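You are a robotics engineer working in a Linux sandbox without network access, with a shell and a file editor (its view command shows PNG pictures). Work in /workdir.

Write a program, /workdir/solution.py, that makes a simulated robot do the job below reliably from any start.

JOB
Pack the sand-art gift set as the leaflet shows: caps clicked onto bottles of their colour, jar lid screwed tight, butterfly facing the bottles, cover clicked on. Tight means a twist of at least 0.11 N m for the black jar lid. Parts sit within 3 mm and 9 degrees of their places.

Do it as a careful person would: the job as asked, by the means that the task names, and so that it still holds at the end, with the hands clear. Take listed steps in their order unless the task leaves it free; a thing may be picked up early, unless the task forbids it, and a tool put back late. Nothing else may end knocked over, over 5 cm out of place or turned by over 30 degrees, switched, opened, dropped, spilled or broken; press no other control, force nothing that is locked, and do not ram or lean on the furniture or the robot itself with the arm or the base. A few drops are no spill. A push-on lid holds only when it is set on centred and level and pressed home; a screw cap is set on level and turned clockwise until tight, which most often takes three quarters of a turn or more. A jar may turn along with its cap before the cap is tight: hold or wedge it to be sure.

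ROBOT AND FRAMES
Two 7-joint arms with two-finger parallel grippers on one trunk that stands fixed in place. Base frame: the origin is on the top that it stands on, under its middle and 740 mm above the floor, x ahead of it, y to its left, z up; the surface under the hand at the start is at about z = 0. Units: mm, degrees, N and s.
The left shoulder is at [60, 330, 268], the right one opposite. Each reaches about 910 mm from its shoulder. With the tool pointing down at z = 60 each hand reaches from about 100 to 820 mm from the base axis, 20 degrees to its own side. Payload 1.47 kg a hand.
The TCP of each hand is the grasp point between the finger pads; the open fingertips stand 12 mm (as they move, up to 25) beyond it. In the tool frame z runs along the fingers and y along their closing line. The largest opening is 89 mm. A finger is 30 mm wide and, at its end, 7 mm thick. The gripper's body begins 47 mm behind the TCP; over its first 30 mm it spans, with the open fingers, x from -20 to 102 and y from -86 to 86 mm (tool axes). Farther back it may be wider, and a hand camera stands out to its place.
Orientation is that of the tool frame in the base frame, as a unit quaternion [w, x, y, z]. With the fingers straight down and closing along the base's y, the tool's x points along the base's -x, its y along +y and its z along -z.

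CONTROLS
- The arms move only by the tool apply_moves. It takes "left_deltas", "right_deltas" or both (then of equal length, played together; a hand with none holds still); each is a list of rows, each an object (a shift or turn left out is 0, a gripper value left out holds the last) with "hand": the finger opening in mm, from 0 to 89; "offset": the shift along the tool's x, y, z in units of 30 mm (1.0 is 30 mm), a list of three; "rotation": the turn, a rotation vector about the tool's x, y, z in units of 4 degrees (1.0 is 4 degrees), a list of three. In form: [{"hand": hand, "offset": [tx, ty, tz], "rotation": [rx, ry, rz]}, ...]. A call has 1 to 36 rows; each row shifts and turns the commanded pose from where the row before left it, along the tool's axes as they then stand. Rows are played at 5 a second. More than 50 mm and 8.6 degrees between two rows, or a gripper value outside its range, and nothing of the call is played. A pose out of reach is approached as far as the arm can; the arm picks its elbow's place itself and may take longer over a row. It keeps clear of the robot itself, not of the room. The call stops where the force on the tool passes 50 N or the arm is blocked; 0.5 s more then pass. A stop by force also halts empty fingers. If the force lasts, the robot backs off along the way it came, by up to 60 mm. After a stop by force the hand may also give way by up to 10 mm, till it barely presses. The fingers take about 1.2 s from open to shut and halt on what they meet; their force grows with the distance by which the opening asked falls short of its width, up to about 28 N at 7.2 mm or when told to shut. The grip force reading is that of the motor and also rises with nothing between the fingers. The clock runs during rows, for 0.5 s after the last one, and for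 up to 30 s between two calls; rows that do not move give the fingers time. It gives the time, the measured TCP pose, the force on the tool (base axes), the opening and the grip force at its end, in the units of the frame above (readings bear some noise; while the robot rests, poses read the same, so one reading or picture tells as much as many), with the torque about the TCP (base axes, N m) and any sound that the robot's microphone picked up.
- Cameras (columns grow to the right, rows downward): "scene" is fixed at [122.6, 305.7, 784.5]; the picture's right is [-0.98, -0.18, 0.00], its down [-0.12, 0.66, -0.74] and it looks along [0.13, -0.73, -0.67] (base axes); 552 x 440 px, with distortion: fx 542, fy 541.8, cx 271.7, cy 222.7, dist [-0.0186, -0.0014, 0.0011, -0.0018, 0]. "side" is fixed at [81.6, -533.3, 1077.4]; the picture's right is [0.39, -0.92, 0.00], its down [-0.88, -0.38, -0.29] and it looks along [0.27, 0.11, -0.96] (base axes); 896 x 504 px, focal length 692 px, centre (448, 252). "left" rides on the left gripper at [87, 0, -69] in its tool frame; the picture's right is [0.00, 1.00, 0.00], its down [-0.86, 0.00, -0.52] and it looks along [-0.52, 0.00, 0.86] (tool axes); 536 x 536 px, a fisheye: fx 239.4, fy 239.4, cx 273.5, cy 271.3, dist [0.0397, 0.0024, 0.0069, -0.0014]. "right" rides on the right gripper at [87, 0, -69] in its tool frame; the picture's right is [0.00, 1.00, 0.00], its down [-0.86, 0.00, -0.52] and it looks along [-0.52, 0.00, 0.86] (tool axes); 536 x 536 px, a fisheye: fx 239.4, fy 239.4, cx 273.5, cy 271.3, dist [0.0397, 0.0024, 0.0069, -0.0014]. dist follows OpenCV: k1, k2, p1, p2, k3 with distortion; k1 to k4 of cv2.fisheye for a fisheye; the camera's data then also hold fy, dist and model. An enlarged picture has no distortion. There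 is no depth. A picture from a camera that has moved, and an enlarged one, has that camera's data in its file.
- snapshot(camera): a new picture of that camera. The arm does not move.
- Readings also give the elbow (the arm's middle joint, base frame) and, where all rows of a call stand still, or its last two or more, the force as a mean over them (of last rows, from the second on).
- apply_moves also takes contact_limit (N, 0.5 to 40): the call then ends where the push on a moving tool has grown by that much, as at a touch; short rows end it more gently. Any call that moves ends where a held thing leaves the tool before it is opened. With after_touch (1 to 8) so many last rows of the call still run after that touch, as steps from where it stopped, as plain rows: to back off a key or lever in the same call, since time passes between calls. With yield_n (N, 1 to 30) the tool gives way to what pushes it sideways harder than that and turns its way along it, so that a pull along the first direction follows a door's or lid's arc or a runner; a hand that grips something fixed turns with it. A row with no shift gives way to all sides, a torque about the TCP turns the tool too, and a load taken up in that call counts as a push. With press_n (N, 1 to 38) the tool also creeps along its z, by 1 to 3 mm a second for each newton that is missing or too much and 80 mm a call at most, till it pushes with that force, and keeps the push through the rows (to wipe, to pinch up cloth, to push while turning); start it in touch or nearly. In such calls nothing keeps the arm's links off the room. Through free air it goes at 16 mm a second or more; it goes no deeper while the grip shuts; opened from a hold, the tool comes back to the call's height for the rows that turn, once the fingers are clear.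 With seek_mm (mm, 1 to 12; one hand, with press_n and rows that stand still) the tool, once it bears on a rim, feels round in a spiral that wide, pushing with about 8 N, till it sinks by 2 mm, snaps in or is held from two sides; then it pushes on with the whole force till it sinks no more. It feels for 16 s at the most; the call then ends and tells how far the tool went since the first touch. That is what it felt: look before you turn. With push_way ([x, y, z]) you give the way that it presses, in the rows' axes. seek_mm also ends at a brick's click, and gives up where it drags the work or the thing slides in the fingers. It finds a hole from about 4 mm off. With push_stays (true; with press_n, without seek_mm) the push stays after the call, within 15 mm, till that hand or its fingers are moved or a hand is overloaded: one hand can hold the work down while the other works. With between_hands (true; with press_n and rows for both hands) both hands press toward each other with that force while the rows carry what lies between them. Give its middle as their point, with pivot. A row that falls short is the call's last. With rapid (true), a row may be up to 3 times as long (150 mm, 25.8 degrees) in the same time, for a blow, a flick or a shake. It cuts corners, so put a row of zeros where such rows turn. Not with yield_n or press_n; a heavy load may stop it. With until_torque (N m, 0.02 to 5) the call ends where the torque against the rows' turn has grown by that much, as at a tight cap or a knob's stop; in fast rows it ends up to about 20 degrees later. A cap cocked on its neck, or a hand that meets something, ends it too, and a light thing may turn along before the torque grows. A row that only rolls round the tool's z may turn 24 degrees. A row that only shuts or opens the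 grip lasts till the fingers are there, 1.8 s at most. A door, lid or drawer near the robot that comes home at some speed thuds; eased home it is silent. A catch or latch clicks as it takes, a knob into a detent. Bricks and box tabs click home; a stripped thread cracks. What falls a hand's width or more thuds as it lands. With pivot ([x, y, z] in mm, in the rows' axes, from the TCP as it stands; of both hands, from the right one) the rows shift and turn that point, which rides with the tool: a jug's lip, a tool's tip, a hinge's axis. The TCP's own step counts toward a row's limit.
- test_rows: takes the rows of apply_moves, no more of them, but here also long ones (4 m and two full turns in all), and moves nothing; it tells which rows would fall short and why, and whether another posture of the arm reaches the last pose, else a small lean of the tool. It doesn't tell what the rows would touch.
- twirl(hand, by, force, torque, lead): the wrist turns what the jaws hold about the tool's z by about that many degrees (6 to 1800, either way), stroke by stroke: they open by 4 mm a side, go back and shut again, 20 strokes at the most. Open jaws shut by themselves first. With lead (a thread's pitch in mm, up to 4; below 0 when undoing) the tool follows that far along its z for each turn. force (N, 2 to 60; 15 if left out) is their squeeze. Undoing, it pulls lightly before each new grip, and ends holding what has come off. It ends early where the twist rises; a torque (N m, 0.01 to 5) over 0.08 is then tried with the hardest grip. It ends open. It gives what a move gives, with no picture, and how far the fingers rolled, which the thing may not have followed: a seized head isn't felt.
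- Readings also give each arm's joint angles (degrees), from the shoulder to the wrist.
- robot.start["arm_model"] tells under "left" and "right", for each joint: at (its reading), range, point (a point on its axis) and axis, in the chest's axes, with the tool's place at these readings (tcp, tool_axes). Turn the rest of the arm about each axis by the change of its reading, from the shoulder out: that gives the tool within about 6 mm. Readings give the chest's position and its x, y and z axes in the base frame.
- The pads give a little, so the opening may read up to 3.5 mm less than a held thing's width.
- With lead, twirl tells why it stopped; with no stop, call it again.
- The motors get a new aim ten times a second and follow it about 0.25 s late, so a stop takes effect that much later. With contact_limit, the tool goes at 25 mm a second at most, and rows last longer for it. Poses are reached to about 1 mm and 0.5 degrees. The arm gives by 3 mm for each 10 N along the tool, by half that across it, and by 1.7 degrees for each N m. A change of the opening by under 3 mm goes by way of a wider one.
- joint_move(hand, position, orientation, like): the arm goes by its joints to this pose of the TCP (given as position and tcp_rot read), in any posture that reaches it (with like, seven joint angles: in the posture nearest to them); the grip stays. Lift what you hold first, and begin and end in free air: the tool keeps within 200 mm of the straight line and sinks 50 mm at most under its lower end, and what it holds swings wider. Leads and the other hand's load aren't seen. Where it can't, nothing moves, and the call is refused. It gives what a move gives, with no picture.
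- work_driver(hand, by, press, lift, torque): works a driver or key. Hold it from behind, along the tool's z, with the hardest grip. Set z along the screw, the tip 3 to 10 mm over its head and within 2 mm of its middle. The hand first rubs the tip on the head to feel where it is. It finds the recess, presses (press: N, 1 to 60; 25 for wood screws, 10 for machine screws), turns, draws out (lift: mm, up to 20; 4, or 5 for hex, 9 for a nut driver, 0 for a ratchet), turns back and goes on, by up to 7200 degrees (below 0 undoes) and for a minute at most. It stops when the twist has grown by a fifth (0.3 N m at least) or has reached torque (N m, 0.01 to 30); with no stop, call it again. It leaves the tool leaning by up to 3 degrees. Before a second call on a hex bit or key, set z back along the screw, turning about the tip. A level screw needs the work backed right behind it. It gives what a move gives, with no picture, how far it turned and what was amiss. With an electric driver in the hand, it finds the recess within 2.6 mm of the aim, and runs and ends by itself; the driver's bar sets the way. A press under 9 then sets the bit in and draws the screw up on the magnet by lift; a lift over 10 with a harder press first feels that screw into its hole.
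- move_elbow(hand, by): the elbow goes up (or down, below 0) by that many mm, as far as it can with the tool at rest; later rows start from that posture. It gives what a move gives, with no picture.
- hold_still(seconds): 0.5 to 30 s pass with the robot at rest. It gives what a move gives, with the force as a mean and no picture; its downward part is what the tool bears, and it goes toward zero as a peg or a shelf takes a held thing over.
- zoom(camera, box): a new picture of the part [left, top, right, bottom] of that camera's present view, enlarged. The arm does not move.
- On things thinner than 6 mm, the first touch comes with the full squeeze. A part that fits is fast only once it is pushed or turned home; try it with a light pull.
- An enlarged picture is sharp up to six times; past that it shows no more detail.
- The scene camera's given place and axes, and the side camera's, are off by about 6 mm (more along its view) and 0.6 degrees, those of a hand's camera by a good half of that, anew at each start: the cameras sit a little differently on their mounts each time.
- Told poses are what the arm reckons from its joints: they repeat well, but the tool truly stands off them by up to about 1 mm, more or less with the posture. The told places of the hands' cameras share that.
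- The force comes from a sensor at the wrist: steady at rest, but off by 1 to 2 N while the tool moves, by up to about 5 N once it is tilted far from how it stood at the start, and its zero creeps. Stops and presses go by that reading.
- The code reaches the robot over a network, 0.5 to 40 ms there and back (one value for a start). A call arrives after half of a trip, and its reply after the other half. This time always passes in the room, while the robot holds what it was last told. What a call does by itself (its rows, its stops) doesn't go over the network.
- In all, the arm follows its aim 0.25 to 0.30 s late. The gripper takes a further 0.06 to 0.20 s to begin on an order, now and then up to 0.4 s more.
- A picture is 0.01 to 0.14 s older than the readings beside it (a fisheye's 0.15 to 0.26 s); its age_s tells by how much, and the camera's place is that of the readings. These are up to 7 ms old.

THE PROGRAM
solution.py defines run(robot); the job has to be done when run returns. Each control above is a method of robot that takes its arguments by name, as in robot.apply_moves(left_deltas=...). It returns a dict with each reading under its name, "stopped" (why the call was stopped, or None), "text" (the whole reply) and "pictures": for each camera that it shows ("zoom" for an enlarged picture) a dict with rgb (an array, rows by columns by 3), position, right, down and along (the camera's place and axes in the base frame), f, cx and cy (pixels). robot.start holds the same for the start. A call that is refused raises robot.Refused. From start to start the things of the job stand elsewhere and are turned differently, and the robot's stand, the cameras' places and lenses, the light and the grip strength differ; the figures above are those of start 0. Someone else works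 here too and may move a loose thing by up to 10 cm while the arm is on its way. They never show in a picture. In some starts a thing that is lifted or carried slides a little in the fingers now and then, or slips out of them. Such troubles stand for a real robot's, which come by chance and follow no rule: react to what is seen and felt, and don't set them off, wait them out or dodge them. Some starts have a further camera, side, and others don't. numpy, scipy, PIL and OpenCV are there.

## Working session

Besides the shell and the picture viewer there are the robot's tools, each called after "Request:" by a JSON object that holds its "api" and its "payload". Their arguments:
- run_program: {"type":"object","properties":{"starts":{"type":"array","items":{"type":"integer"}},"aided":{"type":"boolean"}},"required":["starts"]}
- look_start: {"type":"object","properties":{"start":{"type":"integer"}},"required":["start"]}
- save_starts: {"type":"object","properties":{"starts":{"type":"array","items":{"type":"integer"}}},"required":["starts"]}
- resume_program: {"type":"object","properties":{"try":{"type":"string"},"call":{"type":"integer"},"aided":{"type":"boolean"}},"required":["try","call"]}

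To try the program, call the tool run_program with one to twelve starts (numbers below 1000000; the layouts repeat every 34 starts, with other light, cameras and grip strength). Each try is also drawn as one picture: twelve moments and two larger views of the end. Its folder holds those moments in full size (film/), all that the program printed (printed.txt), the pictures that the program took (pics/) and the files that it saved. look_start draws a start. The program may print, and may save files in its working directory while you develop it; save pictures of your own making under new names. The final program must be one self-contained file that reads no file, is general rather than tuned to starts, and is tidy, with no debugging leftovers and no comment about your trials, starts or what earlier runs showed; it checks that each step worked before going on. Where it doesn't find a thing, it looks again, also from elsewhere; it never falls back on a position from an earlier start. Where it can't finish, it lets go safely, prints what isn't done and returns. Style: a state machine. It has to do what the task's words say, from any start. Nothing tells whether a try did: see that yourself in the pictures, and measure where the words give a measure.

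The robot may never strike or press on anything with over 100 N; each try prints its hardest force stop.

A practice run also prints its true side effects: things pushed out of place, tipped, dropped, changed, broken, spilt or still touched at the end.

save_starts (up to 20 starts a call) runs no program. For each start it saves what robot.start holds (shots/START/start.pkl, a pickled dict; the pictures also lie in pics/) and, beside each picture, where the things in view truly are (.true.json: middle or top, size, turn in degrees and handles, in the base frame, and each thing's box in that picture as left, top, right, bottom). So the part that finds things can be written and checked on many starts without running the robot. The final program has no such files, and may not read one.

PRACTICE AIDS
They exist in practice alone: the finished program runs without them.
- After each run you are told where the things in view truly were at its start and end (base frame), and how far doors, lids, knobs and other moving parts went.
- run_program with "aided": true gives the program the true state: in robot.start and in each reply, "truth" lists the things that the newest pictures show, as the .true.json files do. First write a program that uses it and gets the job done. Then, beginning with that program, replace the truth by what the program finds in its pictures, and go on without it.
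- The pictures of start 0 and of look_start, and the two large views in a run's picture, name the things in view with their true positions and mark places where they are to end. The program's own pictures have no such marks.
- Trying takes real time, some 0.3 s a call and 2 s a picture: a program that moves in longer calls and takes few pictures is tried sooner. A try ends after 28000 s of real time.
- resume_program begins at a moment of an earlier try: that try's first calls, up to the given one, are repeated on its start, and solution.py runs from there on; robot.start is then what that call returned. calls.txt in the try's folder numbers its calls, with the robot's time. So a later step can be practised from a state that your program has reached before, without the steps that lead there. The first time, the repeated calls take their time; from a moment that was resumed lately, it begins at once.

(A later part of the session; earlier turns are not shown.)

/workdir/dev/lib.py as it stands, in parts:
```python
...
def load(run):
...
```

```bash
cd /workdir && cat src/50_room.py src/52_finding.py
```

```text
# ---------------------------------------------------------------- the work place, in the tray's frame

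COLOURS = ["red", "yellow", "green", "blue", "pink"]
MAT_TOP, TRAY_TOP, WELL_FLOOR = 12.2, 34.0, 18.0
MAT = ((-209, -321, 0), (98, 361, MAT_TOP))
WELLS = {colour: (20, 76 - 38 * i, 14.7) for i, colour in enumerate(COLOURS)}
WELLS.update(jar=(-40, 70, 19.7), funnel=(-40, 10, 7.1), tube=(-40, -38, 9.7), brush=(-40, -78, 7.1))
DOTS = [(-3, WELLS[colour][1], 5) for colour in COLOURS]
SLOT = ((49, -60), (63, 60))
RINGS = [(-145, -12.5, 13.5), (-145, 62.5, 17), (-145, 137.5, 15)]


class Room:
    """What stands fixed round the tray. The tray's frame lies under its middle, level with the table."""

    def __init__(self, tray):
        self.tray = tray
        self.table = Solid(tray, (-900, -1500, -300), (900, 1500, 0))
        self.mat = Solid(tray, *MAT)
        self.insert = Solid(tray, (-70, -100, 0), (70, 100, TRAY_TOP))
        self.brackets = Solid(tray, (-84, -114, 0), (84, 114, 24))
        self.rings = [Solid.cylinder(tray + tray.R @ (x, y, 0), r, 0, MAT_TOP + 17) for x, y, r in RINGS]
        self.holder = Solid(tray, (-159, 216, 0), (-131, 299, MAT_TOP + 20))
        self.leaflet = Solid(tray @ Pose((113, 0, 0), spin(1, 30)), (0, -196, 0), (70, 227, 320))
        self.bins = [Solid(tray, (-215, 388, 0), (-15, 700, 40)), Solid(tray, (-15, 455, 0), (200, 700, 40))]
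        self.walls = [Solid(tray, (-900, -900, -300), (900, -337, 2000)),
                      Solid(tray, (330, -900, -300), (900, 1500, 2000))]
        self.stand = [Solid(Pose((0, 0, 0)), (-120, -50, 0), (80, 50, 190)),
                      Solid(Pose((0, 0, 0)), (-160, -35, 0), (0, 35, 950))]
        self.grounds = [self.table, self.mat]
        self.supports = [*self.grounds, self.insert]
        self.furniture = [self.insert, self.brackets, *self.rings, self.holder, self.leaflet,
                          *self.bins, *self.walls, *self.stand]
        self.painted = ([("sticks", solid) for solid in (*self.rings, self.holder)]
                        + [(None, solid) for solid in (self.leaflet, *self.bins, *self.stand)])

    def floor(self, points):
        """The height of the table, the mat or the tray under the points."""
        p = self.tray.local(points)[..., :2]
        on_mat, on_tray = np.all((p > MAT[0][:2]) & (p < MAT[1][:2]), -1), np.all(np.abs(p) < (70, 100), -1)
        return self.tray.p[2] + np.where(on_tray, TRAY_TOP, MAT_TOP * on_mat)


class TrayTop:
    """The holes and dots in the tray's top."""

    def edges(self, eye):
        circles = [circle((x, y, TRAY_TOP), r) for x, y, r in [*WELLS.values(), *DOTS]]
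        return [np.vstack(part) for part in zip(*circles)]

    def picture(self, points):
        x, y = points[..., 0], points[..., 1]
        bright = (np.abs(x) < 70) & (np.abs(y) < 100)
        bright &= ~np.all((points[..., :2] > SLOT[0]) & (points[..., :2] < SLOT[1]), -1)
        for well in WELLS.values():
            bright &= np.hypot(x - well[0], y - well[1]) > well[2]
        return cv2.GaussianBlur(bright.astype(np.float32), (0, 0), 1)


def level_grid(low, high, z, step):
    xs, ys = (np.arange(low[k], high[k] + step / 2, step) for k in (0, 1))
    return np.stack(np.broadcast_arrays(xs[:, None], ys, z), -1)


def spot_tray(view):
    """How well the tray's top matches in this view, and where."""
    grid, patch = level_grid((150, -700), (700, 200), TRAY_TOP, 2), level_grid((-76, -106), (76, 106), 0, 2)
    grey = np.log(view.colours(view.project(grid)).mean(-1) + 10)
    found = []
    for yaw in range(-12, 13, 4):
        match = cv2.matchTemplate(grey, TrayTop().picture(patch @ spin(2, yaw)), cv2.TM_CCOEFF_NORMED)
        i, j = np.unravel_index(np.argmax(match), match.shape)
        middle = grid[i + len(patch) // 2, j + patch.shape[1] // 2]
        found.append((match[i, j], Pose(middle * [1, 1, 0], spin(2, yaw))))
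    return max(found, key=lambda pair: pair[0])


def calibrate(views, tray):
    """The camera's mounting error, the tray's place and the share of edges found, from views of the tray."""
    def shifted(x):
        return Pose(tray.p + x[6:9], spin(2, x[9]) @ tray.R)

    def place(x, view):
        return view.pose @ camera_on(view.tool, x[:6]).inverse() @ shifted(x)

    x, share = fit_edges(views, TrayTop(), place, [5, 5, 8, 0.6, 0.6, 0.6, 20, 20, 0.15, 4], reach=10, rounds=7)
    return x[:6], shifted(x), share
# ---------------------------------------------------------------- finding parts by their paint

Paint = namedtuple("Paint", "hue saturation brightness weight")  # four numbers each: no, yes, yes, no
ANY, LIT = (-999, -998, 998, 999), (0.05, 0.25, 98, 99)
PAINTS = {
    "red": Paint((-14, -7, 10, 17), (0.15, 0.45, 2, 3), LIT, 1),
    "orange": Paint((10, 16, 28, 34), (0.55, 0.75, 2, 3), LIT, 1),
    "sticks": Paint((16, 26, 41, 50), (0.12, 0.28, 0.5, 0.65), (0.1, 0.3, 0.8, 1.2), 1),
    "gold": Paint((30, 38, 49, 56), (0.17, 0.45, 2, 3), LIT, 1),
    "yellow": Paint((35, 41, 51, 56), (0.25, 0.58, 2, 3), LIT, 1),
    "lime": Paint((50, 55, 65, 72), (0.2, 0.38, 2, 3), LIT, 1),
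    "green": Paint((95, 118, 150, 165), (0.12, 0.36, 2, 3), LIT, 1),
    "teal": Paint((155, 167, 187, 198), (0.18, 0.45, 2, 3), LIT, 1),
    "blue": Paint((198, 210, 232, 245), (0.14, 0.42, 2, 3), LIT, 1),
    "purple": Paint((248, 260, 290, 300), (0.14, 0.32, 2, 3), LIT, 1),
    "pink": Paint((-56, -42, -14, -6), (0.1, 0.32, 2, 3), LIT, 1),
    "black": Paint(ANY, (-2, -1, 0.15, 0.4), (-2, -1, 0.42, 0.95), 1),
    "bristles": Paint((-15, 5, 35, 55), (0.05, 0.2, 0.45, 0.6), (-2, -1, 0.6, 0.95), 0.5),
    "white": Paint(ANY, (-2, -1, 0.05, 0.22), (0.35, 1.15, 98, 99), 0.3),
    "foil": Paint(ANY, (-2, -1, 0.2, 0.4), ANY, 0),
}
MAT_TINT = np.array([0.94, 1.0, 0.98])
Match = namedtuple("Match", "score share pose")  # the area that fits the paints, in all and as a share


def white_point(views, room):
    """The colour that grey has in these views, judged by the mat."""
    grid = room.tray.at(level_grid(*np.array(MAT)[:, :2], MAT_TOP, 10)).reshape(-1, 3)
    seen = [view.colours(view.project(grid[view.sees(grid, room.furniture)])) for view in views]
    return (np.median(np.vstack(seen), 0) / MAT_TINT).astype(np.float32)


class Evidence:
    """What a view says for or against a paint at each pixel."""

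    def __init__(self, view, white):
        self.view, self.maps, self.masks = view, {}, {}
        size = len(view.rgb)
        hsv = cv2.cvtColor(cv2.GaussianBlur(view.rgb, (0, 0), 0.7 if view.bend is not None else 2) / white,
                           cv2.COLOR_RGB2HSV)
        pixels = np.stack(np.meshgrid(*[np.arange(1.5, size, 4)] * 2), -1)
        self.far = view.pose.p + 3000 * view.rays(pixels)
        self.inside = view.frames(pixels)
        hsv[..., 0] -= 360 * (hsv[..., 0] > 303)
        hsv[..., 2] /= np.median(hsv[2::4, 2::4, 2][view.sees(self.far) | (pixels[..., 1] < 4)])
        self.hsv = hsv

    def votes(self, name):
        if name not in self.maps:
            paint = PAINTS[name]
            votes = np.min([np.interp(self.hsv[..., k], paint[k], (-1, 1, 1, -1)) for k in range(3)], 0)
            self.maps[name] = np.minimum(votes, votes * paint.weight).astype(np.float32)
        return self.maps[name]

    def free_of(self, solids):
        """Where none of the solids shows."""
        for solid in solids:
            if solid not in self.masks:
                self.masks[solid] = ~solid.hides(self.view.pose.p, self.far)
        free = np.all([self.inside] + [self.masks[solid] for solid in solids], 0)
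        return cv2.resize(free.astype(np.float32), self.hsv.shape[:2])

    def sheet(self, paints, known):
        """A layer of votes for each paint, and a last one for where no known thing shows.

        A known thing, given as (paint, solid), may hide a part, and may pass for one of a like paint.
        """
        known = [*known, *(("black", solid) for solid in self.view.hand)]
        free = self.free_of([solid for _, solid in known])
        layers = [self.votes(paint) * np.where(self.votes(paint) < 0, free, self.free_of(
            [solid for other, solid in known if looks_like(paint, other)])) for paint in paints]
        return np.dstack(layers + [free])


def looks_like(paint, other):
    """Whether a thing in the other paint, or in many (None), can be taken for this paint."""
    if other is None or PAINTS[paint].hue == ANY:
        return True
    a, b = PAINTS[paint].hue, PAINTS[other].hue
    return b != ANY and a[1] < b[3] and b[0] < a[2]


class Finder:
    """Looks for one part in some views."""

    def __init__(self, part, evidence, known, room):
        self.shape, self.room = part.shape, room
        skin = self.shape.skin
        paints, self.layers = np.unique(skin.paints, return_inverse=True)
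        self.own = list(paints).index("own")
        paints = [part.paint if paint == "own" else paint for paint in paints]
        self.gains = np.array([PAINTS[paint].weight for paint in paints])[self.layers]
        self.areas = np.linalg.norm(skin.normals, axis=1)
        self.sheets = [(e.view, e.sheet(paints, known)) for e in evidence]

    def weigh(self, middles, R):
        """For each pose: the area that fits less that which doesn't, and the most that this could be."""
        skin, turned = self.shape.skin, R.transpose(0, 2, 1)
        points, normals = middles[:, None] + (skin.points - self.shape.middle) @ turned, skin.normals @ turned
        score, most = np.zeros((2, len(middles)))
        for view, sheet in self.sheets:
            nearness = min(1, 300 / np.linalg.norm(middles[0] - view.pose.p)) ** 3
            if nearness > 0.15:
                facing = np.sum(normals * unit(view.pose.p - points), -1)
                area = nearness * np.maximum(facing - 0.2 * self.areas, 0)
                values = view.colours(view.project(points), sheet)
                votes = values[:, np.arange(len(self.layers)), self.layers]
                score += np.sum(area * votes, 1)
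                most += np.sum(area * np.maximum(values[..., -1] * self.gains, votes), 1)
        return score, most

    def match(self, pose):
        score, most = self.weigh(pose.at(self.shape.middle)[None], pose.R[None])
        return Match(score[0], score[0] / (most[0] + 30), pose)

    def spots(self, grid, count):
        """The places in the grid above which most of the part's own paint shows."""
        grid = grid + (self.room.floor(grid) + max(self.shape.middle[2] - 12, 10))[..., None] * UP
        amount = 0
        for view, sheet in self.sheets:
            patches = cv2.GaussianBlur(np.maximum(sheet[..., self.own], 0), (0, 0), view.focal[0] / 70)
            amount += view.colours(view.project(grid), patches) * (np.linalg.norm(grid - view.pose.p, axis=-1) < 480)
        peaks = (amount == ndimage.maximum_filter(amount, 9)) & (amount > 0.1)
        return grid[peaks][np.argsort(-amount[peaks])[:count]]

    def guesses(self, spot):
        """The best resting pose near the spot for each tilt that the part can have."""
        shifts, found = level_grid((-1, -1), (1, 1), 0, 1).reshape(-1, 3) * self.shape.size / 4, []
        for tilt in self.shape.rests + (30,) * (self.shape.lean > 20):
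            yaws = range(0, 360, 30) if tilt % 180 else self.shape.yaws
            R = np.repeat(spin(2, yaws) @ spin(1, tilt), len(shifts), 0)
            middles = spot + np.tile(shifts, (len(yaws), 1))
            middles[:, 2] = self.room.floor(middles) - np.min((self.shape.outline - self.shape.middle) @ R[0, 2])
            scores = self.weigh(middles, R)[0]
            found.append((scores.max(), middles[scores.argmax()], R[scores.argmax()], tilt % 180 == 0))
        return found

    def improve(self, middle, R, level):
        """Climbs from a guess to the best match near it. A level guess stays level and on the ground."""
        rng, x = np.random.default_rng(0), np.zeros(6)
        spread = np.array([4, 4, 0, 0, 0, 8.0] if level else [4, 4, 3, 10, 10, 10.0])
        for _ in range(7):
            tries = x + rng.normal(size=(30 if level else 70, 6)) * spread
            middles, turns = middle + tries[:, :3], turn(tries[:, 3:]) @ R
            scores, most = self.weigh(middles, turns)
            outlines = middles[:, None] + (self.shape.outline - self.shape.middle) @ turns.transpose(0, 2, 1)
            gaps = clearance(outlines, np.zeros(1), self.room.supports)
            best = tries[np.argsort(0.02 * most * np.minimum(np.abs(gaps), 6) - scores)[:len(tries) // 6]]
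            x, spread = best.mean(0), 0.4 * spread + 0.6 * best.std(0)
        return self.match(Pose(middle + x[:3], turn(x[3:]) @ R) @ Pose(-self.shape.middle))

    def search(self, grid, places, count):
        """The best matches above a level grid, the best first."""
        guesses = [guess for spot in self.spots(grid, places) for guess in self.guesses(spot)]
        guesses.sort(key=lambda guess: -guess[0])
        return sorted((self.improve(*guess[1:]) for guess in guesses[:count]), key=lambda match: -match.score)
```

```bash
cd /workdir && cat src/60_planner.py src/65_world.py dev/common.py dev/e10.py dev/d1.py dev/d2.py dev/lib.py dev/build.py
```

```text
# ---------------------------------------------------------------- choosing how to take and put a part

SPARE_OPENING = 10.0
GROUND_GAP, SIDE_GAP = 1.2, 2.5
Station = namedtuple("Station", "part tool lift posture cost")  # the posture is that of the lifted tool
Move = namedtuple("Move", "hold take put cost")


def load_balls(shape, hold):
    balls = shape.balls()
    return np.column_stack([hold.at(balls[:, :3]), balls[:, 3]])


class Site:
    """The poses in which a part may be taken or put, and what each would cost with a given hold."""

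    def __init__(self, arm, shape, poses, grounds, solids, costs=0.0):
        self.arm, self.shape, self.poses, self.grounds, self.solids = arm, shape, poses, grounds, solids
        self.p, self.R = np.array([o.p for o in poses]), np.array([o.R for o in poses])
        self.costs, self.reach_costs = costs, {}

    def hand_costs(self, hold):
        """The cost of each pose for the hand alone; infinite where it has no room."""
        balls = hand_sweep(hold.width)
        points, radii = hold.pose.local(balls[:, :3]), balls[:, 3]
        lowest = self.p[:, 2] + np.min(points @ self.R[:, 2].T - radii[:, None], 0)
        tilt = np.degrees(np.arccos(np.clip(-self.R[:, 2] @ hold.pose.R[2], -1, 1)))
        costs, open_ = np.full(len(self.p), np.inf), (lowest > GROUND_GAP) & (tilt < 72)
        if open_.any():
            centres = self.p[open_, None] + points @ self.R[open_].transpose(0, 2, 1)
            below, beside = clearance(centres, radii, self.grounds), clearance(centres, radii, self.solids)
            cost = (3 * np.maximum(3 - below, 0) + 3 * np.maximum(8 - beside, 0)
                    + 0.3 * tilt[open_] + 0.004 * tilt[open_] ** 2)
            costs[open_] = np.where((below > GROUND_GAP) & (beside > SIDE_GAP), cost, np.inf)
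        return costs + self.costs

    def station(self, hold, i):
        """Where the arm stands to take or put the part in pose i."""
        tool = self.poses[i] @ hold.pose.inverse()
        solids = self.grounds + self.solids
        loaded = Space(self.arm.side, solids, hold.width + SPARE_OPENING, load_balls(self.shape, hold.pose))
        bare = Space(self.arm.side, solids + self.shape.solids(self.poses[i]), hold.width + SPARE_OPENING)
        lifts = np.arange(40.0, 165.0, 10.0)
        raised = [tool + lift * UP for lift in lifts]
        gaps = np.minimum(np.minimum(loaded.hand_gap(raised), bare.hand_gap(raised)), TRAVEL_MARGIN + 2)
        lift = lifts[np.argmax(gaps > gaps.max() - 1)]
        posture, cost = bare.best_posture(tool + lift * UP, READY[self.arm.side], [tool + lift / 2 * UP, tool])
        return Station(self.poses[i], tool, lift, posture, cost)

    def cheapest(self, hold, costs, bound):
        """The cost and the number of the best pose, the arm's posture counted in."""
        best = (bound, None)
        for i in np.argsort(costs)[:24]:
            if costs[i] >= best[0]:
                break
            key = (i, *np.round(hold.pose.R.ravel(), 2), *np.round(hold.pose.p / 20))
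            if key not in self.reach_costs:
                self.reach_costs[key] = self.station(hold, i).cost
            best = min(best, (costs[i] + self.reach_costs[key], i), key=lambda pair: pair[0])
        return best


READY = {side: np.array([0, -20, 0, 140, 0, 70, 0]) for side in SHOULDERS}


@lru_cache(maxsize=None)
def hand_sweep(width):
    """Balls that cover the hand both open for a part of this width and shut on it."""
    return np.unique(np.vstack([hand_balls(width), hand_balls(width + SPARE_OPENING)]), axis=0)


def best_move(holds, source, target):
    """The best way to take a part at one site and put it at another; None if there is none."""
    options = []
    for hold in holds:
        if len(options) > 60 and hold.cost > min(option[0] for option in options):
            break
        take = source.hand_costs(hold)
        if np.isfinite(take).any():
            put = target.hand_costs(hold)
            if np.isfinite(put).any():
                options.append((hold.cost + take.min() + put.min(), hold, take, put))
    best = Move(None, None, None, np.inf)
    for least, hold, take, put in sorted(options, key=lambda option: option[0]):
        if least + 25 > best.cost:
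            break
        take_cost, i = source.cheapest(hold, take, best.cost - hold.cost - put.min())
        put_cost, j = (np.inf, None) if i is None else target.cheapest(hold, put, best.cost - hold.cost - take_cost)
        if j is not None:
            stations = source.station(hold, i), target.station(hold, j)
            if all(station.posture is not None for station in stations):
                best = Move(hold, *stations, hold.cost + take_cost + put_cost)
    return best if best.hold else None


def upright_frame(axis):
    """The frame along this axis whose y is level."""
    return spin(2, np.degrees(np.arctan2(axis[1], axis[0]))) @ spin(1, angle_between(axis, UP))


def spun(shape, pose):
    """The poses that look the same as this one."""
    return [pose @ Pose((0, 0, 0), spin(2, angle)) for angle in shape.spins]


def resting(shape, spot, R):
    """The pose in which the shape, so turned, touches the ground with its middle over the spot."""
    drop = np.min(shape.rims() @ R[2])
    return Pose(spot - (R @ shape.middle) * [1, 1, 0] - drop * UP, R)


def free_spots(room, solids, near, count=8):
    """Roomy places on the mat or the table, and a cost for each."""
    grid = room.tray.at(level_grid((-300, -270), (70, 340), 0, 15)).reshape(-1, 3)
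    around = grid[:, None] + 34 * heading(np.arange(0, 360, 45))
    grid[:, 2] = room.floor(grid)
    level = np.ptp(room.floor(around), axis=1) == 0
    room_left = clearance(grid[:, None] + 10 * UP, np.zeros(1), solids)
    from_arm = np.linalg.norm((grid - SHOULDERS["right"])[:, :2], axis=1)
    cost = (0.8 * np.maximum(75 - room_left, 0) + 0.4 * np.maximum(230 - from_arm, 0)
            + 0.02 * np.linalg.norm(grid - near, axis=1))
    cost[~level | (room_left < 38)] = np.inf
    spots = []
    while len(spots) < count and np.isfinite(cost).any():
        spots.append((grid[np.argmin(cost)], cost.min()))
        cost[np.linalg.norm(grid - spots[-1][0], axis=1) < 45] = np.inf
    return spots
# ---------------------------------------------------------------- what is known of the parts


class Part:
    """A piece of the set. Its seat is a pose in the tray's frame, or in that of the part it goes on."""

    def __init__(self, name, shape, paint, seat, host=None):
        self.name, self.shape, self.paint, self.seat, self.host = name, shape, paint, Pose(seat), host
        self.move_to(None)

    def move_to(self, pose):
        self.pose, self.solids = pose, self.shape.solids(pose) if pose else []


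def gift_set():
    """The parts in the leaflet's order."""
    def well(name, z=WELL_FLOOR):
        return (*WELLS[name][:2], z)

    bottles = [Part(f"{colour} bottle", BOTTLE, colour, well(colour)) for colour in COLOURS]
    caps = [Part(f"{host.paint} cap", CAP, host.paint, (0, 0, 44), host) for host in bottles]
    jar = Part("jar", JAR, "gold", well("jar"))
    return [*bottles, *caps, jar, Part("lid", LID, "black", (0, 0, 34), jar),
            Part("funnel", FUNNEL, "orange", well("funnel", TRAY_TOP - 14)),
            Part("tube", TUBE, "sticks", well("tube")), Part("brush", BRUSH, "teal", well("brush")),
            Part("card", CARD, "lime", (56, 0, WELL_FLOOR)), Part("cover", COVER, "purple", (0, 0, WELL_FLOOR))]


class World:
    """The room, the parts and the arms, and the moves that are possible among them."""

    def __init__(self, room, parts, arms):
        self.room, self.parts, self.arms = room, parts, arms

    def obstacles(self, arm, *ignored):
        other, = (a for a in self.arms if a is not arm)
        parts = [solid for part in self.parts if part not in ignored for solid in part.solids]
        return self.room.furniture + parts + other.solids()

    def space(self, arm, width, carried=None, hold=None):
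        load = load_balls(carried.shape, hold) if carried else ()
        return Space(arm.side, self.room.grounds + self.obstacles(arm, carried), width, load)

    def seat(self, part):
        frame = self.room.tray if part.host is None else Pose(part.host.pose.p, self.room.tray.R)
        return frame @ part.seat

    def source(self, arm, part):
        return Site(arm, part.shape, spun(part.shape, part.pose), self.room.grounds, self.obstacles(arm, part))

    def direct_move(self, arm, part, source):
        """A move straight to the part's seat."""
        grounds = self.room.grounds + (part.host.solids if part.host else [])
        target = Site(arm, part.shape, spun(part.shape, self.seat(part)), grounds,
                      self.obstacles(arm, part, part.host))
        return best_move([hold for hold in part.shape.holds if part.shape.fit_to_seat(hold)], source, target)

    def staging_move(self, arm, part, source, tilt):
        """A move that leaves the part at this tilt in a roomy place."""
        solids = self.obstacles(arm, part)
        turns = [spin(2, yaw) @ spin(1, side * tilt) for yaw in range(0, 360, 30) for side in {1, -1 if tilt else 1}]
        spots = free_spots(self.room, solids, part.pose.p)
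        if not spots:
            return None
        poses = [resting(part.shape, spot, R) for spot, _ in spots for R in turns]
        costs = np.repeat([cost for _, cost in spots], len(turns))
        return best_move(part.shape.holds, source, Site(arm, part.shape, poses, self.room.grounds, solids, costs))

    def staging_tilts(self, part):
        """The tilts at which the part would be better off, the best first."""
        shape = part.shape
        lower = [tilt for tilt in shape.rests[1:] if tilt < part.pose.tilt + 15]
        return [0] + [shape.lean] * (shape.lean > 0) + lower

    def viewpoint(self, arm, target, eyes, costs):
        """The best posture in which the arm's camera looks at the target from one of the eyes."""
        space, rolls = self.space(arm, arm.width), np.arange(0, 360, 20)
        tools = [tool_for_view(eye, target, roll) for eye in eyes for roll in rolls]
        costs = np.repeat(costs, len(rolls)) + 0.5 * angle_between([tool.axis for tool in tools], -UP)
        costs[space.hand_gap(tools) < TRAVEL_MARGIN + 2] = np.inf
        best, least = None, np.inf
        for i in np.argsort(costs):
            if costs[i] + 8 >= least:
                break
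            posture, cost = space.best_posture(tools[i], arm.q)
            if cost + costs[i] < least:
                best, least = posture, cost + costs[i]
        if best is None:
            raise Trouble("no place to look from")
        return best

    def look_from(self, arm, target, eyes, costs):
        arm.travel(self.viewpoint(arm, target, eyes, costs), self.space(arm, arm.width))
        arm.rest()


def tool_for_view(eye, target, roll):
    """The tool's pose in which the camera sees the target from the eye, a little above the fingers."""
    along = unit(target - eye)
    down = unit(heading(roll) - along * (heading(roll) @ along))
    return Pose(eye, np.column_stack([np.cross(down, along), down, along]) @ spin(0, -15)) @ CAMERA_MOUNT.inverse()
import pickle
np.set_printoptions(precision=2,suppress=True,linewidth=200)
SAVED=[]
SURVEY=[((-60,-200,310),(0,-220,0)),((110,-255,300),(170,-270,0)),((-40,0,330),(0,0,0)),((-60,210,330),(-20,240,0)),((-170,290,310),(-230,300,0)),((-140,60,310),(-220,40,0)),((-140,-190,310),(-230,-200,0))]
def key(n):
    w=n.split(); return w[0]+' '+w[-1] if w[-1] in('bottle','cap') else 'card' if 'card' in n else w[-1]
class Spy:
    def __init__(s,robot): s.robot=robot; s.truth={}; s.tag=''; s.note(robot.start)
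    def note(s,r):
        for t in r.get('truth') or []: s.truth[key(t['name'])]=t
        if 'right_position' in r: s.last=r
    def __getattr__(s,n):
        a=getattr(s.robot,n)
        if n in('start','Refused'): return a
        def f(**k):
            r=a(**k); s.note(r)
            if n in('zoom','snapshot'):
                c=k['camera']; SAVED.append(dict(tag=s.tag,pic=list(r['pictures'].values())[0],p=s.last[c+'_position'],width=s.last[c+'_gripper_width'],truth=r.get('truth')))
            return r
        return f
def show(a,tag,ref=None):
    r=a.robot.last; extra={k:v for k,v in r.items() if not(k.startswith(('left_','right_','chest')) or k in('text','pictures','truth','time_s','stopped') or k.startswith(('head','right j','left j','stopped'))) and v is not None}
    if r.get('stopped'): extra['stop']=r['stopped'][:70]
    ref=a.aim if ref is None else ref
    print(tag,'d',a.pose.p-ref.p,turn_of(a.pose.R@ref.R.T),'F',a.force,'T',a.torque,'w',a.width,'g',a.squeeze,extra or '')
def prepare(robot):
    L,R=Arm(robot,'left'),Arm(robot,'right')
    m,tray=max((spot_tray(a.first_view) for a in(L,R)),key=lambda x:x[0])
    W=World(Room(tray),gift_set(),[L,R])
    tall=Solid(tray,(-330,-340,0),(200,400,125)); W.room.furniture.append(tall)
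    L.travel(np.array([-45,-10,0,110,0,80,-135.]),W.space(L,89)); R.grip(0)
    views=[];tv=[]
    for k,(eye,tg) in enumerate(SURVEY):
        sh=np.array([(dx,dy,0) for dx in(0,40) for dy in(0,40)])
        W.look_from(R,tray.at(tg),tray.at(eye+sh),np.linalg.norm(sh,axis=1)); robot.tag='survey'; views.append(R.snapshot())
        if k in(0,2,3,5): robot.tag='tray'; tv.append(R.zoom(tray.at((0,0,34)),110))
    W.room.furniture.remove(tall); W.room.furniture.append(Solid(tray,(-330,-340,0),(200,400,100)))
    W.room.furniture.append(Solid(tray,(-100,140,0),(110,360,115)))
    for az in(120,240):
        W.look_from(R,tray.at((0,0,34)),[tray.at([0,0,220]+heading(az)*70)],[0]); tv.append(R.zoom(tray.at((0,0,34)),115))
    R.mount_error,tray,share=calibrate(tv,spot_tray(tv[-1])[1])
    print('cal',R.mount_error,tray.p,turn_of(tray.R),share)
    for v in views: v.pose=camera_on(v.tool,R.mount_error)
    W.room=Room(tray)
    return W,L,R,views

def restore(robot,path):
    e,tp,tR,poses,p,R_=pickle.load(open(path,'rb'))
    st=pickle.load(open('/workdir/shots/2/start.pkl','rb')); robot.start['pictures']=st['pictures']
    L,R=Arm(robot,'left'),Arm(robot,'right'); R.mount_error=e; tray=Pose(tp,tR)
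    W=World(Room(tray),gift_set(),[L,R])
    for q in W.parts: q.pose=Pose(*poses[q.name])
    return W,L,R,Pose(p,R_)
import time
LOOKOUTS=[((-40,0,330),(0,0,0)),((-60,210,330),(-20,240,0)),((-190,280,310),(-240,290,0)),((-170,50,310),(-230,40,0)),((-200,-200,310),(-290,-220,0)),((-40,-210,310),(-30,-220,0)),((110,-255,300),(170,-270,0))]
def run(robot):
    robot=Spy(robot); t0=time.process_time()
    L,R=Arm(robot,'left'),Arm(robot,'right')
    m,tray=max((spot_tray(a.first_view) for a in(L,R)),key=lambda x:x[0])
    W=World(Room(tray),gift_set(),[L,R]); W.room.furniture.append(Solid(tray,(-330,-340,0),(200,400,120)))
    L.travel(np.array([-45,-10,0,110,0,80,-135.]),W.space(L,89)); R.grip(0)
    tv=[]; robot.tag='tray'
    for az in(250,180,110):
        W.look_from(R,tray.at((0,0,34)),[tray.at([0,0,z]+heading(az)*80) for z in(230,250,270)],[0,10,20]); tv.append(R.zoom(tray.at((0,0,34)),115))
    for k,(eye,tg) in enumerate(LOOKOUTS):
        sh=np.array([(dx,dy,0) for dx in(0,40) for dy in(0,40)])
        W.look_from(R,tray.at(tg),tray.at(eye+sh),np.linalg.norm(sh,axis=1)); robot.tag='survey'; R.snapshot()
        if k in(0,1,3,5): robot.tag='tray'; tv.append(R.zoom(tray.at((0,0,34)),110))
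    t1=time.process_time()
    e,tray,share=calibrate(tv,spot_tray(tv[1])[1])
    print('cal',e,tray.p,turn_of(tray.R)[2].round(2),round(share,2),'cpu',round(t1-t0),round(time.process_time()-t1))
    pickle.dump(dict(shots=SAVED,e=e,tray=(tray.p,tray.R),truth=robot.truth),open('saved.pkl','wb'))
from lib import *
import glob,time
ORDER=['card','cover','funnel','jar','bottle','cap','lid','brush','tube']
def detect(D):
    tray=D['pose']; room=Room(tray); parts=gift_set(); views=[s['v'] for s in D['shots'] if s['tag']=='survey']
    white=white_point(views,room); ev=[Evidence(v,white) for v in views]; grid=tray.at(level_grid((-400,-335),(280,400),0,5)); out={}
    for p in sorted(parts,key=lambda p:ORDER.index(p.name.split()[-1])):
        known=room.painted+[(q.paint,s) for q in parts if q is not p and q.pose for s in q.solids[:1 if q.name=='cover' else 9]]
        ms=Finder(p,ev,known,room).search(grid,5,4); out[p.name]=ms
        if ms: p.move_to(ms[0].pose)
    return room,parts,ev,out
if __name__=='__main__':
  S={}
  for run in sorted(glob.glob('/workdir/runs/018_*')):
    D=load2(run.split('/')[-1]); t0=time.time(); room,parts,ev,out=detect(D); print(run[-8:],round(time.time()-t0,1),end=': ')
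    for p in parts:
        ms=out[p.name]; t=D['truth'].get(p.name)
        if not ms: print(p.name,'NONE',end='; '); continue
        m=ms[0]; c=m.pose.at(p.shape.middle); other=[o for o in ms if np.linalg.norm(o.pose.at(p.shape.middle)-c)>30]
        S.setdefault(p.name.split()[-1],[]).append((m.score,m.share,other[0].score if other else 0,np.linalg.norm(c-t['centre']) if t else 0))
        if m.share<.2 or t and(np.linalg.norm(c-t['centre'])>4 or abs(m.pose.tilt-t['tilt'])%180>25 and p.name!='lid'): print(p.name,t and (c-t['centre']).round(),round(m.pose.tilt),t and t['tilt'],f'{m.score:.0f} {m.share:.2f}',end='; ')
    print()
  for k,v in S.items(): print(k,np.percentile(v,[0,50,100],axis=0).T.round(2).tolist())
from d1 import *
ims=[]
for a in sys.argv[1:]:
    run,name=a.split(':'); D=load2(run); room,parts,ev,out=detect(D); p,=[p for p in parts if p.name==name]; t=D['truth'].get(name); c=np.array(t['centre'],float) if t else room.tray.at((5,247,100))
    known=room.painted+[(q.paint,s) for q in parts if q is not p and q.pose for s in q.solids[:1 if q.name=='cover' else 9]]
    F=Finder(p,ev,known,room); top=[];bot=[]
    for v,sh in F.sheets:
        u=v.project(c); U=np.stack(np.meshgrid(np.linspace(-40,40,160),np.linspace(-40,40,160)),-1)+u
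        top.append(v.colours(U)[:,:,::-1].astype(np.uint8).copy()); m=v.colours(U,sh); bot.append(np.dstack([m[...,F.own]*127+128]*3).astype(np.uint8))
    ims+=[np.vstack([a,b]) for a,b in zip(top,bot)]
    if t and t['tilt']<3: print(a,F.match(Pose([*c[:2],room.floor(c)]))[:2])
save(ims,14 if len(sys.argv)>4 else 7)
import sys,pickle; sys.path.insert(0,'/workdir/dev')
from sol import *
from montage import mont
np.set_printoptions(precision=2,suppress=True,linewidth=160)
def load(run):
    D=pickle.load(open(f'/workdir/runs/{run}/saved.pkl','rb'))
    for s in D['shots']:
        s['v']=View(s['pic'],s['p'],s['width'],np.zeros(6)); s['T']={t['name']:t for t in (s['truth'] or [])}
    vs=[s['v'] for s in D['shots'] if s['tag']=='tray']; e,tray,_=calibrate(vs,spot_tray(vs[0])[1])
    e,tray,_=calibrate(vs+[s['v'] for s in D['shots'] if s['tag']=='survey' and s['v'].bend is not None],tray)
    for s in D['shots']: s['v'].pose=camera_on(s['v'].tool,e)
    D['e'],D['pose']=e,tray
    return D
def shape_of(n):
    c=n.split()[0]
    return BOTTLE if 'bottle' in n else CAP if 'cap' in n else LID if 'lid' in n else JAR if 'jar' in n else FUNNEL if 'funnel' in n else TUBE if 'tube' in n else BRUSH
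def draw(v,shape,pose,im=None,solids=(),r=16):
    im=v.rgb[:,:,::-1].astype(np.uint8).copy() if im is None else im
    pts=pose.at(shape.edges(pose.local(v.pose.p))[0])
    for u in v.project(pts[v.sees(pts,solids)]): cv2.circle(im,tuple((u*16).round().astype(int)),r,(255,255,0),-1,cv2.LINE_AA,4)
    return im
def plane(v,o,ex,ey,u0,u1,v0,v1,res,step=5,gain=1.):
    U,V=np.meshgrid(np.arange(u0,u1,1/res),np.arange(v1,v0,-1/res))
    im=np.clip(v.colours(v.project(o+U[...,None]*ex+V[...,None]*ey))[:,:,::-1]*gain,0,255).astype(np.uint8).copy()
    for u in range(int(np.ceil(u0/step))*step,int(u1),step):
        c=int(round((u-u0)*res))
        if u%(2*step)==0: cv2.putText(im,str(u),(c-8,10),0,.35,(255,255,0),1)
        for w in range(int(np.ceil(v0/step))*step,int(v1),step):
            r=int(round((v1-w)*res)); cv2.drawMarker(im,(c,r),(255,255,0),cv2.MARKER_CROSS,3,1)
    for w in range(int(np.ceil(v0/step))*step,int(v1),step):
        if w%(2*step)==0: cv2.putText(im,str(w),(2,int(round((v1-w)*res))+4),0,.35,(255,255,0),1)
    return im
def save(ims,cols,name='a'): cv2.imwrite(f'/workdir/view/{name}.png',mont(ims,cols))
def load2(run):
    D=pickle.load(open(f'/workdir/runs/{run}/saved.pkl','rb')); D['pose']=Pose(*D['tray'])
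    for s in D['shots']:
        s['v']=View(s['pic'],s['p'],s['width'],D['e']); s['T']={t['name']:t for t in (s['truth'] or [])}
    return D
def bgr(v): return v.rgb[:,:,::-1].astype(np.uint8).copy()
import glob,sys
def source(upto='99'):
    fs=[f for f in sorted(glob.glob('/workdir/src/*.py')) if f.split('/')[-1][:2]<=upto]
    return '\n\n'.join(open(f).read().rstrip('\n')+'\n' for f in fs)
if __name__=='__main__':
    open('/workdir/dev/sol.py','w').write(source())
    if len(sys.argv)>1:
        s=source()
        for f in sys.argv[1:]:
            if f!='final': s+='\n\n'+open(f).read()
        open('/workdir/solution.py','w').write(s)
```

```bash
cd /workdir && cat dev/e6.py dev/e9.py dev/p2.py dev/fake.py dev/truth.py; python3 -c "
import json
d=json.load(open('shots/11/pics/000_scene.true.json')) if __import__('os').path.exists('shots/11/pics/000_scene.true.json') else None
print(json.dumps(d)[:3000])
"; ls shots/11 shots/11/pics
```

```text
BRUSH.band=(2,70); BRUSH.r[3:6]=6.4
def vertical(shape,tipz):
    w=2*shape.radius_at(np.mean(shape.band)); return [Hold(Pose((0,0,tipz+fingertip(w)),DOWN).inverse(),w,0)]
def exact(R,goal,tag=None):
    R.line(goal)
    if tag: show(R,tag)
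    err=goal.p-R.pose.p
    if np.linalg.norm(err)>.25:
        R.line(Pose(R.aim.p+err,R.aim.R)); R.aim=goal
        if tag: show(R,tag+' again')
def inhand(R,part,hold):
    R.rest(); R.robot.tag='hand '+part.name; v=R.zoom((R.pose@hold).at(part.shape.middle),part.shape.height/2+16)
    mid=part.shape.middle
    f=lambda x:Pose(hold.at(mid)+x[:3],turn([x[3],x[4],0])@hold.R)@Pose(-mid)
    x,share=fit_edges([v],part.shape,lambda x,v:v.tool@f(x),[4,.3,4,.5,4]); print('  inhand',x,round(share,2)); return f(x)
def pick(W,R,part,tipz):
    robot=R.robot; sh=part.shape; holds=vertical(sh,tipz)
    g=W.room.grounds+(part.host.solids() if part.host else [])
    m=best_move(holds,W.source(R,part),Site(R,sh,spun(sh,W.seat(part)),g,W.obstacles(R,part,part.host)))
    if not m: print(part.name,'no plan'); return
    R.grip(m.hold.width+10); R.travel(m.take.posture,W.space(R,R.width)); show(R,part.name+' arrived'); R.rest(); robot.tag='pre '+part.name
    v=R.zoom(part.pose.at(sh.middle),sh.height/2+20)
    x,share=fit_edges([v],sh,lambda x,v:part.pose+x,[5,5,.2],solids=W.obstacles(R,part)); print('  fit',x,round(share,2))
    tool=m.take.tool+x*[1,1,0]
    exact(R,tool+30*UP,'  above'); R.line(tool,contact_limit=8); show(R,'  down'); R.grip(0); show(R,'  grip')
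    R.line(tool+m.take.lift*UP); show(R,'  lift')
    hold=inhand(R,part,m.hold.pose)
    R.travel(m.put.posture,W.space(R,R.width,part,hold)); hold=inhand(R,part,hold)
    return m,hold
def insert(W,R,part,m,hold,depth,limit=8):
    tool=Pose(m.put.part.p-m.put.tool.R@hold.p,m.put.tool.R)
    exact(R,tool+(depth+4)*UP,'  over'); R.line(tool+-4*UP,step=3,contact_limit=limit); show(R,'  in',tool); return tool
def leave(W,R,part,m,tool):
    R.grip(m.hold.width+10); show(R,'  open',tool); R.line(tool+m.put.lift*UP); R.rest(); R.robot.tag='after '+part.name
    part.pose=m.put.part; sh=part.shape; v=R.zoom(part.pose.at(sh.middle),sh.height/2+20)
    x,share=fit_edges([v],sh,lambda x,v:part.pose+x,[3,3,3],solids=W.obstacles(R,part)); t=R.robot.truth[part.name]
    print('  seat fit',x,round(share,2),'truth',np.array(t['centre'])-part.pose.at(sh.middle),t['tilt'],t['foot_top_z'])
def run(robot):
    robot=Spy(robot)
    try:
        W,L,R,views=prepare(robot); tray=W.room.tray
        W.room.furniture+=[Solid(tray,(-151,198,0),(-139,317,89)),Solid(tray,(-69,143,0),(80,352,92)),Solid(tray,(-3,217,0),(14,278,112))]
        P={p.name:p for p in W.parts}
        for p in W.parts:
            c=np.array(robot.truth[p.name]['centre'],float); p.pose=Pose([*c[:2],W.room.floor(c)])
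        for n,tipz,depth in(('red bottle',22,16),('yellow bottle',22,16),('red cap',3,9),('yellow cap',3,9),('jar',20,16),('funnel',28,12),('tube',40,16),('brush',40,16)):
            part=P[n]; r=pick(W,R,part,tipz)
            if not r: continue
            m,hold=r; tool=insert(W,R,part,m,hold,depth)
            if 'cap' in n:
                for f in(10,15,20,30):
                    R.play([{}]*4,press_n=f); show(R,f'  press {f}',tool)
                R.aim=R.pose
            leave(W,R,part,m,tool)
        part=P['lid']; m,hold=pick(W,R,part,2); tool=insert(W,R,part,m,hold,10,5)
        W.arms=None; pickle.dump((R.mount_error,tray.p,tray.R,{p.name:(p.pose.p,p.pose.R) for p in W.parts},tool.p,tool.R),open('state.pkl','wb'))
    finally:
        pickle.dump(dict(shots=SAVED),open('saved.pkl','wb'))
def run(robot):
    robot=Spy(robot); W,L,R,tool=restore(robot,'/workdir/runs/014_start2/state.pkl'); tray=W.room.tray
    W.room.furniture+=[Solid(tray,(-151,198,0),(-139,317,89)),Solid(tray,(-69,143,0),(80,352,92)),Solid(tray,(-3,217,0),(14,278,112))]
    P={p.name:p for p in W.parts}
    try:
        R.aim=R.pose; R.grip(50); R.line(R.aim+80*UP); P['lid'].pose=W.seat(P['lid']); P['tube'].pose=Pose((379,-360,34))
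        part=P['red cap']; sh=part.shape
        m=W.direct_move(R,part,W.source(R,part)); print('hold',m.hold.pose.p,m.hold.pose.axis,m.hold.width)
        R.grip(m.hold.width+10); R.travel(m.take.posture,W.space(R,R.width)); R.rest(); robot.tag='pre'
        v=R.zoom(part.pose.at(sh.middle),sh.height/2+20)
        x,share=fit_edges([v],sh,lambda x,v:part.pose+x,[5,5,.2],solids=W.obstacles(R,part)); print('  fit',x,round(share,2))
        tool=m.take.tool+x*[1,1,0]
        R.line(tool+20*UP); R.line(tool,contact_limit=8); R.grip(0); show(R,'  grip'); R.line(tool+m.take.lift*UP)
        R.travel(m.put.posture,W.space(R,R.width,part,m.hold.pose)); R.rest(); robot.tag='hand'; R.zoom(R.pose.p,30)
        v=R.zoom(part.host.pose.at((0,0,40)),35); x,share=fit_edges([v],BOTTLE,lambda x,v:part.host.pose+x,[2,2,.2]); print('  host',x,round(share,2))
        tool=m.put.tool+x*[1,1,0]
        R.line(tool+14*UP); R.line(tool+-4*UP,step=2,contact_limit=5); show(R,'  in',tool); robot.tag='touch'; R.zoom(R.pose.p,30); print(robot.truth['red cap'])
        for f in(6,10,14,18,24):
            R.play([{}]*5,press_n=f,push_way=(R.pose.R.T@-UP).tolist()); show(R,f'  press {f}',tool)
        R.zoom(R.pose.p,30); print(robot.truth['red cap'],robot.truth['red bottle'])
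        R.aim=R.pose; R.grip(32); R.line(tool+80*UP); R.rest(); R.zoom(part.host.pose.at((0,0,45)),35); print(robot.truth['red cap'])
        R.grip(0)
        for tag,tg,rad,eyes in(('card',(-145,257,50),80,[(-30,257,230),(-260,257,190),(-145,150,230),(-140,257,260)]),('cover',(5,247,60),140,[(5,247,300),(-130,150,250),(-130,330,250),(0,80,250)]),('tray',(0,0,30),130,[(-150,0,190),(0,-170,190)])):
            for e in eyes:
                robot.tag=tag
                try: W.look_from(R,tray.at(tg),[tray.at(e)],[0]); R.zoom(tray.at(tg),rad); R.zoom(tray.at(np.array(tg)+((-70,-100,-30) if tag!='card' else (0,-35,-25))),45)
                except Trouble as t: print(tag,e,t)
    finally:
        pickle.dump(dict(shots=SAVED,e=R.mount_error,tray=(tray.p,tray.R)),open('saved.pkl','wb'))
from lib import *
import time,sol
from truth import truth
from fake import Fake
def key(n):
    w=n.split(); return w[0]+' '+w[-1] if w[-1] in('bottle','cap') else w[-1]
def true_pose(t,shape,tray,rng):
    c=np.array(t['centre'],float)
    if t['tilt']<3: return Pose([c[0],c[1],12.2 if c[2]-shape.height/2>6 else 0])
    away=0 if c[0]>tray.p[0] else 180
    if t['tilt']==90: yaw=min((t['yaw']+90,t['yaw']-90),key=lambda y:abs((y-away+180)%360-180))
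    elif t['tilt']<40: yaw=away
    else: yaw=away+rng.uniform(-60,60)
    R=spin(2,yaw)@spin(1,t['tilt']); P=resting(shape,c*[1,1,0],R); return P
def make(i,rng):
    T=truth(i); c=np.array(T['butterfly card pack']['centre']); tray=Pose([c[0]+145,c[1]-257.5,0]); room=Room(tray)
    room.furniture+=[Solid(tray,(-151,198,0),(-139,317,89))]+([Solid(tray,(-69,143,0),(80,352,92)),Solid(tray,(-3,217,0),(14,278,112))])
    parts=gift_set(); rb=Fake(i,vars(sol)); rb.set('left',np.array([-45,-10,0,110,0,80,-135.])); rb.start=dict(rb.st)
    L,R=Arm(rb,'left'),Arm(rb,'right')
    for n,t in T.items():
        for p in parts:
            if p.name==key(n): p.pose=true_pose(t,p.shape,tray,rng)
    return World(room,parts,[L,R]),L,R,rb
def desc(m):
    return f"cost {m.cost:.0f} hold {m.hold.cost:.0f} w{m.hold.width:.0f} pitch {angle_between(m.hold.pose.axis,-UP):.0f} tilts {angle_between(m.take.tool.axis,-UP):.0f}/{angle_between(m.put.tool.axis,-UP):.0f} reach {m.take.cost:.0f}/{m.put.cost:.0f}"
if __name__=='__main__':
  for i in map(int,sys.argv[1:]):
    rng=np.random.default_rng(i); W,L,R,rb=make(i,rng); t00=time.time()
    for p in W.parts:
        for k in range(4):
            t0=time.time(); src=W.source(R,p); m=W.direct_move(R,p,src); rel=(p.pose.p-W.room.tray.p).round()
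            if m:
                if m.cost>100 or p.pose.tilt>3 or k: print(i,p.name,rel,round(p.pose.tilt),'direct',desc(m),round(time.time()-t0,1))
                if m.cost<150: break
            for tilt in W.staging_tilts(p):
                s=W.staging_move(R,p,src,tilt)
                if s: break
            if not s: print(i,p.name,rel,round(p.pose.tilt),'FAIL',round(time.time()-t0,1)); break
            print(i,p.name,rel,round(p.pose.tilt),'stage',tilt,desc(s),round(time.time()-t0,1))
            p.pose=s.put.part if tilt>45 else Pose([*s.put.part.p[:2],W.room.floor(s.put.part.p)])
            p.pose.R=upright_frame(p.pose.axis)
        p.pose=W.seat(p)
    print(i,'time',round(time.time()-t00),flush=True)
"""kinematic stand-in for dry runs"""
import pickle,numpy as np,sys
sys.path.insert(0,'/workdir/dev')
from truth import truth
class Fake:
    class Refused(Exception): pass
    def __init__(s,i,M):
        s.M=M; s.start=pickle.load(open(f'/workdir/shots/{i}/start.pkl','rb')); s.start['truth']=list(truth(i).values()); s.st=dict(s.start); s.n=0
    def set(s,side,q):
        P=s.M['tool_pose'](side,q); s.st[side+'_joint angles']=list(q); s.st[side+'_position']=list(P.p); s.st[side+'_tcp_rot']=list(np.roll(s.M['Rotation'].from_matrix(P.R).as_quat(),1))
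    def joint_move(s,hand,position,orientation,like): s.n+=1; s.set(hand,like); return dict(s.st)
    def hold_still(s,seconds): return dict(s.st)
    def apply_moves(s,**k):
        for side in('left','right'):
            for r in k.get(side+'_deltas',[]):
                if 'hand' in r: s.st[side+'_gripper_width']=r['hand']
                q=s.st[side+'_joint angles']; P=s.M['tool_pose'](side,q)@s.M['Pose'](np.array(r.get('offset',[0,0,0]))*30,s.M['turn'](np.array(r.get('rotation',[0,0,0]))*4.))
                s.set(side,s.M['follow'](side,q,P,1)[0])
        return dict(s.st)
    def snapshot(s,camera): return dict(s.st,pictures={camera:{}})
    def zoom(s,camera,box): return dict(s.st,pictures={'zoom':{}})
import json,glob
def truth(i):
    T={}
    for f in sorted(glob.glob(f'/workdir/shots/{i}/pics/*.true.json')):
        for t in json.load(open(f))['things']: T[t['name']]=t
    return T
{"time_s": 0.0, "things": [{"name": "red sand bottle", "centre": [381.0, -466.0, 39.0], "size": [28.0, 28.0, 53.0], "yaw": -142.0, "tilt": 0, "foot_top_z": [12.0, 65.0]}, {"name": "yellow sand bottle", "centre": [397.0, -528.0, 39.0], "size": [28.0, 28.0, 53.0], "yaw": 110.0, "tilt": 0, "foot_top_z": [12.0, 65.0]}, {"name": "green sand bottle", "centre": [235.0, -131.0, 39.0], "size": [28.0, 28.0, 53.0], "yaw": -50.0, "tilt": 0, "foot_top_z": [12.0, 65.0], "box": [259, 263, 269, 278]}, {"name": "blue sand bottle", "centre": [251.0, -303.0, 39.0], "size": [28.0, 28.0, 53.0], "yaw": 73.0, "tilt": 0, "foot_top_z": [12.0, 65.0], "box": [312, 238, 322, 253]}, {"name": "pink sand bottle", "centre": [564.0, -528.0, 14.0], "size": [28.0, 28.0, 53.0], "yaw": 91.0, "tilt": 90, "foot_top_z": [-3.0, 30.0], "box": [329, 152, 341, 166]}, {"name": "glitter jar", "centre": [182.0, -343.0, 21.0],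 "size": [38.0, 38.0, 42.0], "yaw": 53.0, "tilt": 0, "foot_top_z": [0.0, 43.0], "box": [333, 260, 341, 271]}, {"name": "orange funnel", "centre": [176.0, -166.0, 22.0], "size": [40.0, 40.0, 44.0], "yaw": 84.0, "tilt": 0, "foot_top_z": [0.0, 44.0], "box": [277, 276, 292, 292]}, {"name": "stick tube", "centre": [380.0, -418.0, 46.0], "size": [18.0, 18.0, 68.0], "yaw": -85.0, "tilt": 0, "foot_top_z": [12.0, 80.0], "box": [329, 189, 336, 201]}, {"name": "teal brush", "centre": [271.0, -225.0, 47.0], "size": [16.0, 16.0, 70.0], "yaw": -90.0, "tilt": 0, "foot_top_z": [12.0, 82.0], "box": [288, 238, 294, 252]}, {"name": "butterfly card pack", "centre": [271.0, 45.0, 51.0], "size": [118.0, 12.0, 77.0], "yaw": -90.0, "tilt": 0, "foot_top_z": [12.0, 89.0], "box": [170, 263, 220, 293]}, {"name": "red nozzle cap", "centre": [485.0, -363.0, 25.0], "size": [22.0, 22.0, 25.0], "yaw": 90.0, "tilt": 0, "foot_top_z": [12.0, 37.0], "box": [299, 181, 306, 189]}, {"name": "yellow nozzle cap", "centre": [190.0, -219.0, 13.0], "size": [22.0, 22.0, 25.0], "yaw": 91.0, "tilt": 0, "foot_top_z": [0.0, 25.0], "box": [296, 273, 303, 281]}, {"name": "green nozzle cap", "centre": [284.0, -193.0, 25.0], "size": [22.0, 22.0, 25.0], "yaw": -176.0, "tilt": 0, "foot_top_z": [12.0, 37.0], "box": [274, 247, 282, 255]}, {"name": "blue nozzle cap", "centre": [186.0, -540.0, 11.0], "size": [22.0, 22.0, 25.0], "yaw": 115.0, "tilt": 90, "foot_top_z": [-1.0, 23.0]}, {"name": "pink nozzle cap", "centre": [306.0, -376.0, 25.0], "size": [22.0, 22.0, 25.0], "yaw": 48.0, "tilt": 0, "foot_top_z": [12.0, 37.0]}, {"name": "black jar lid", "centre": [200.0, -410.0, 16.0], "size": [40.0, 40.0, 12.0], "yaw": 147.0, "tilt": 31, "foot_top_z": [-4.0, 35.0]}]}
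shots/11:
pics
start.pkl

shots/11/pics:
000_left.json
000_left.png
000_left.true.json
000_right.json
000_right.png
000_right.true.json
000_scene.json
000_scene.png
000_scene.true.json
000_side.json
000_side.png
000_side.true.json
```

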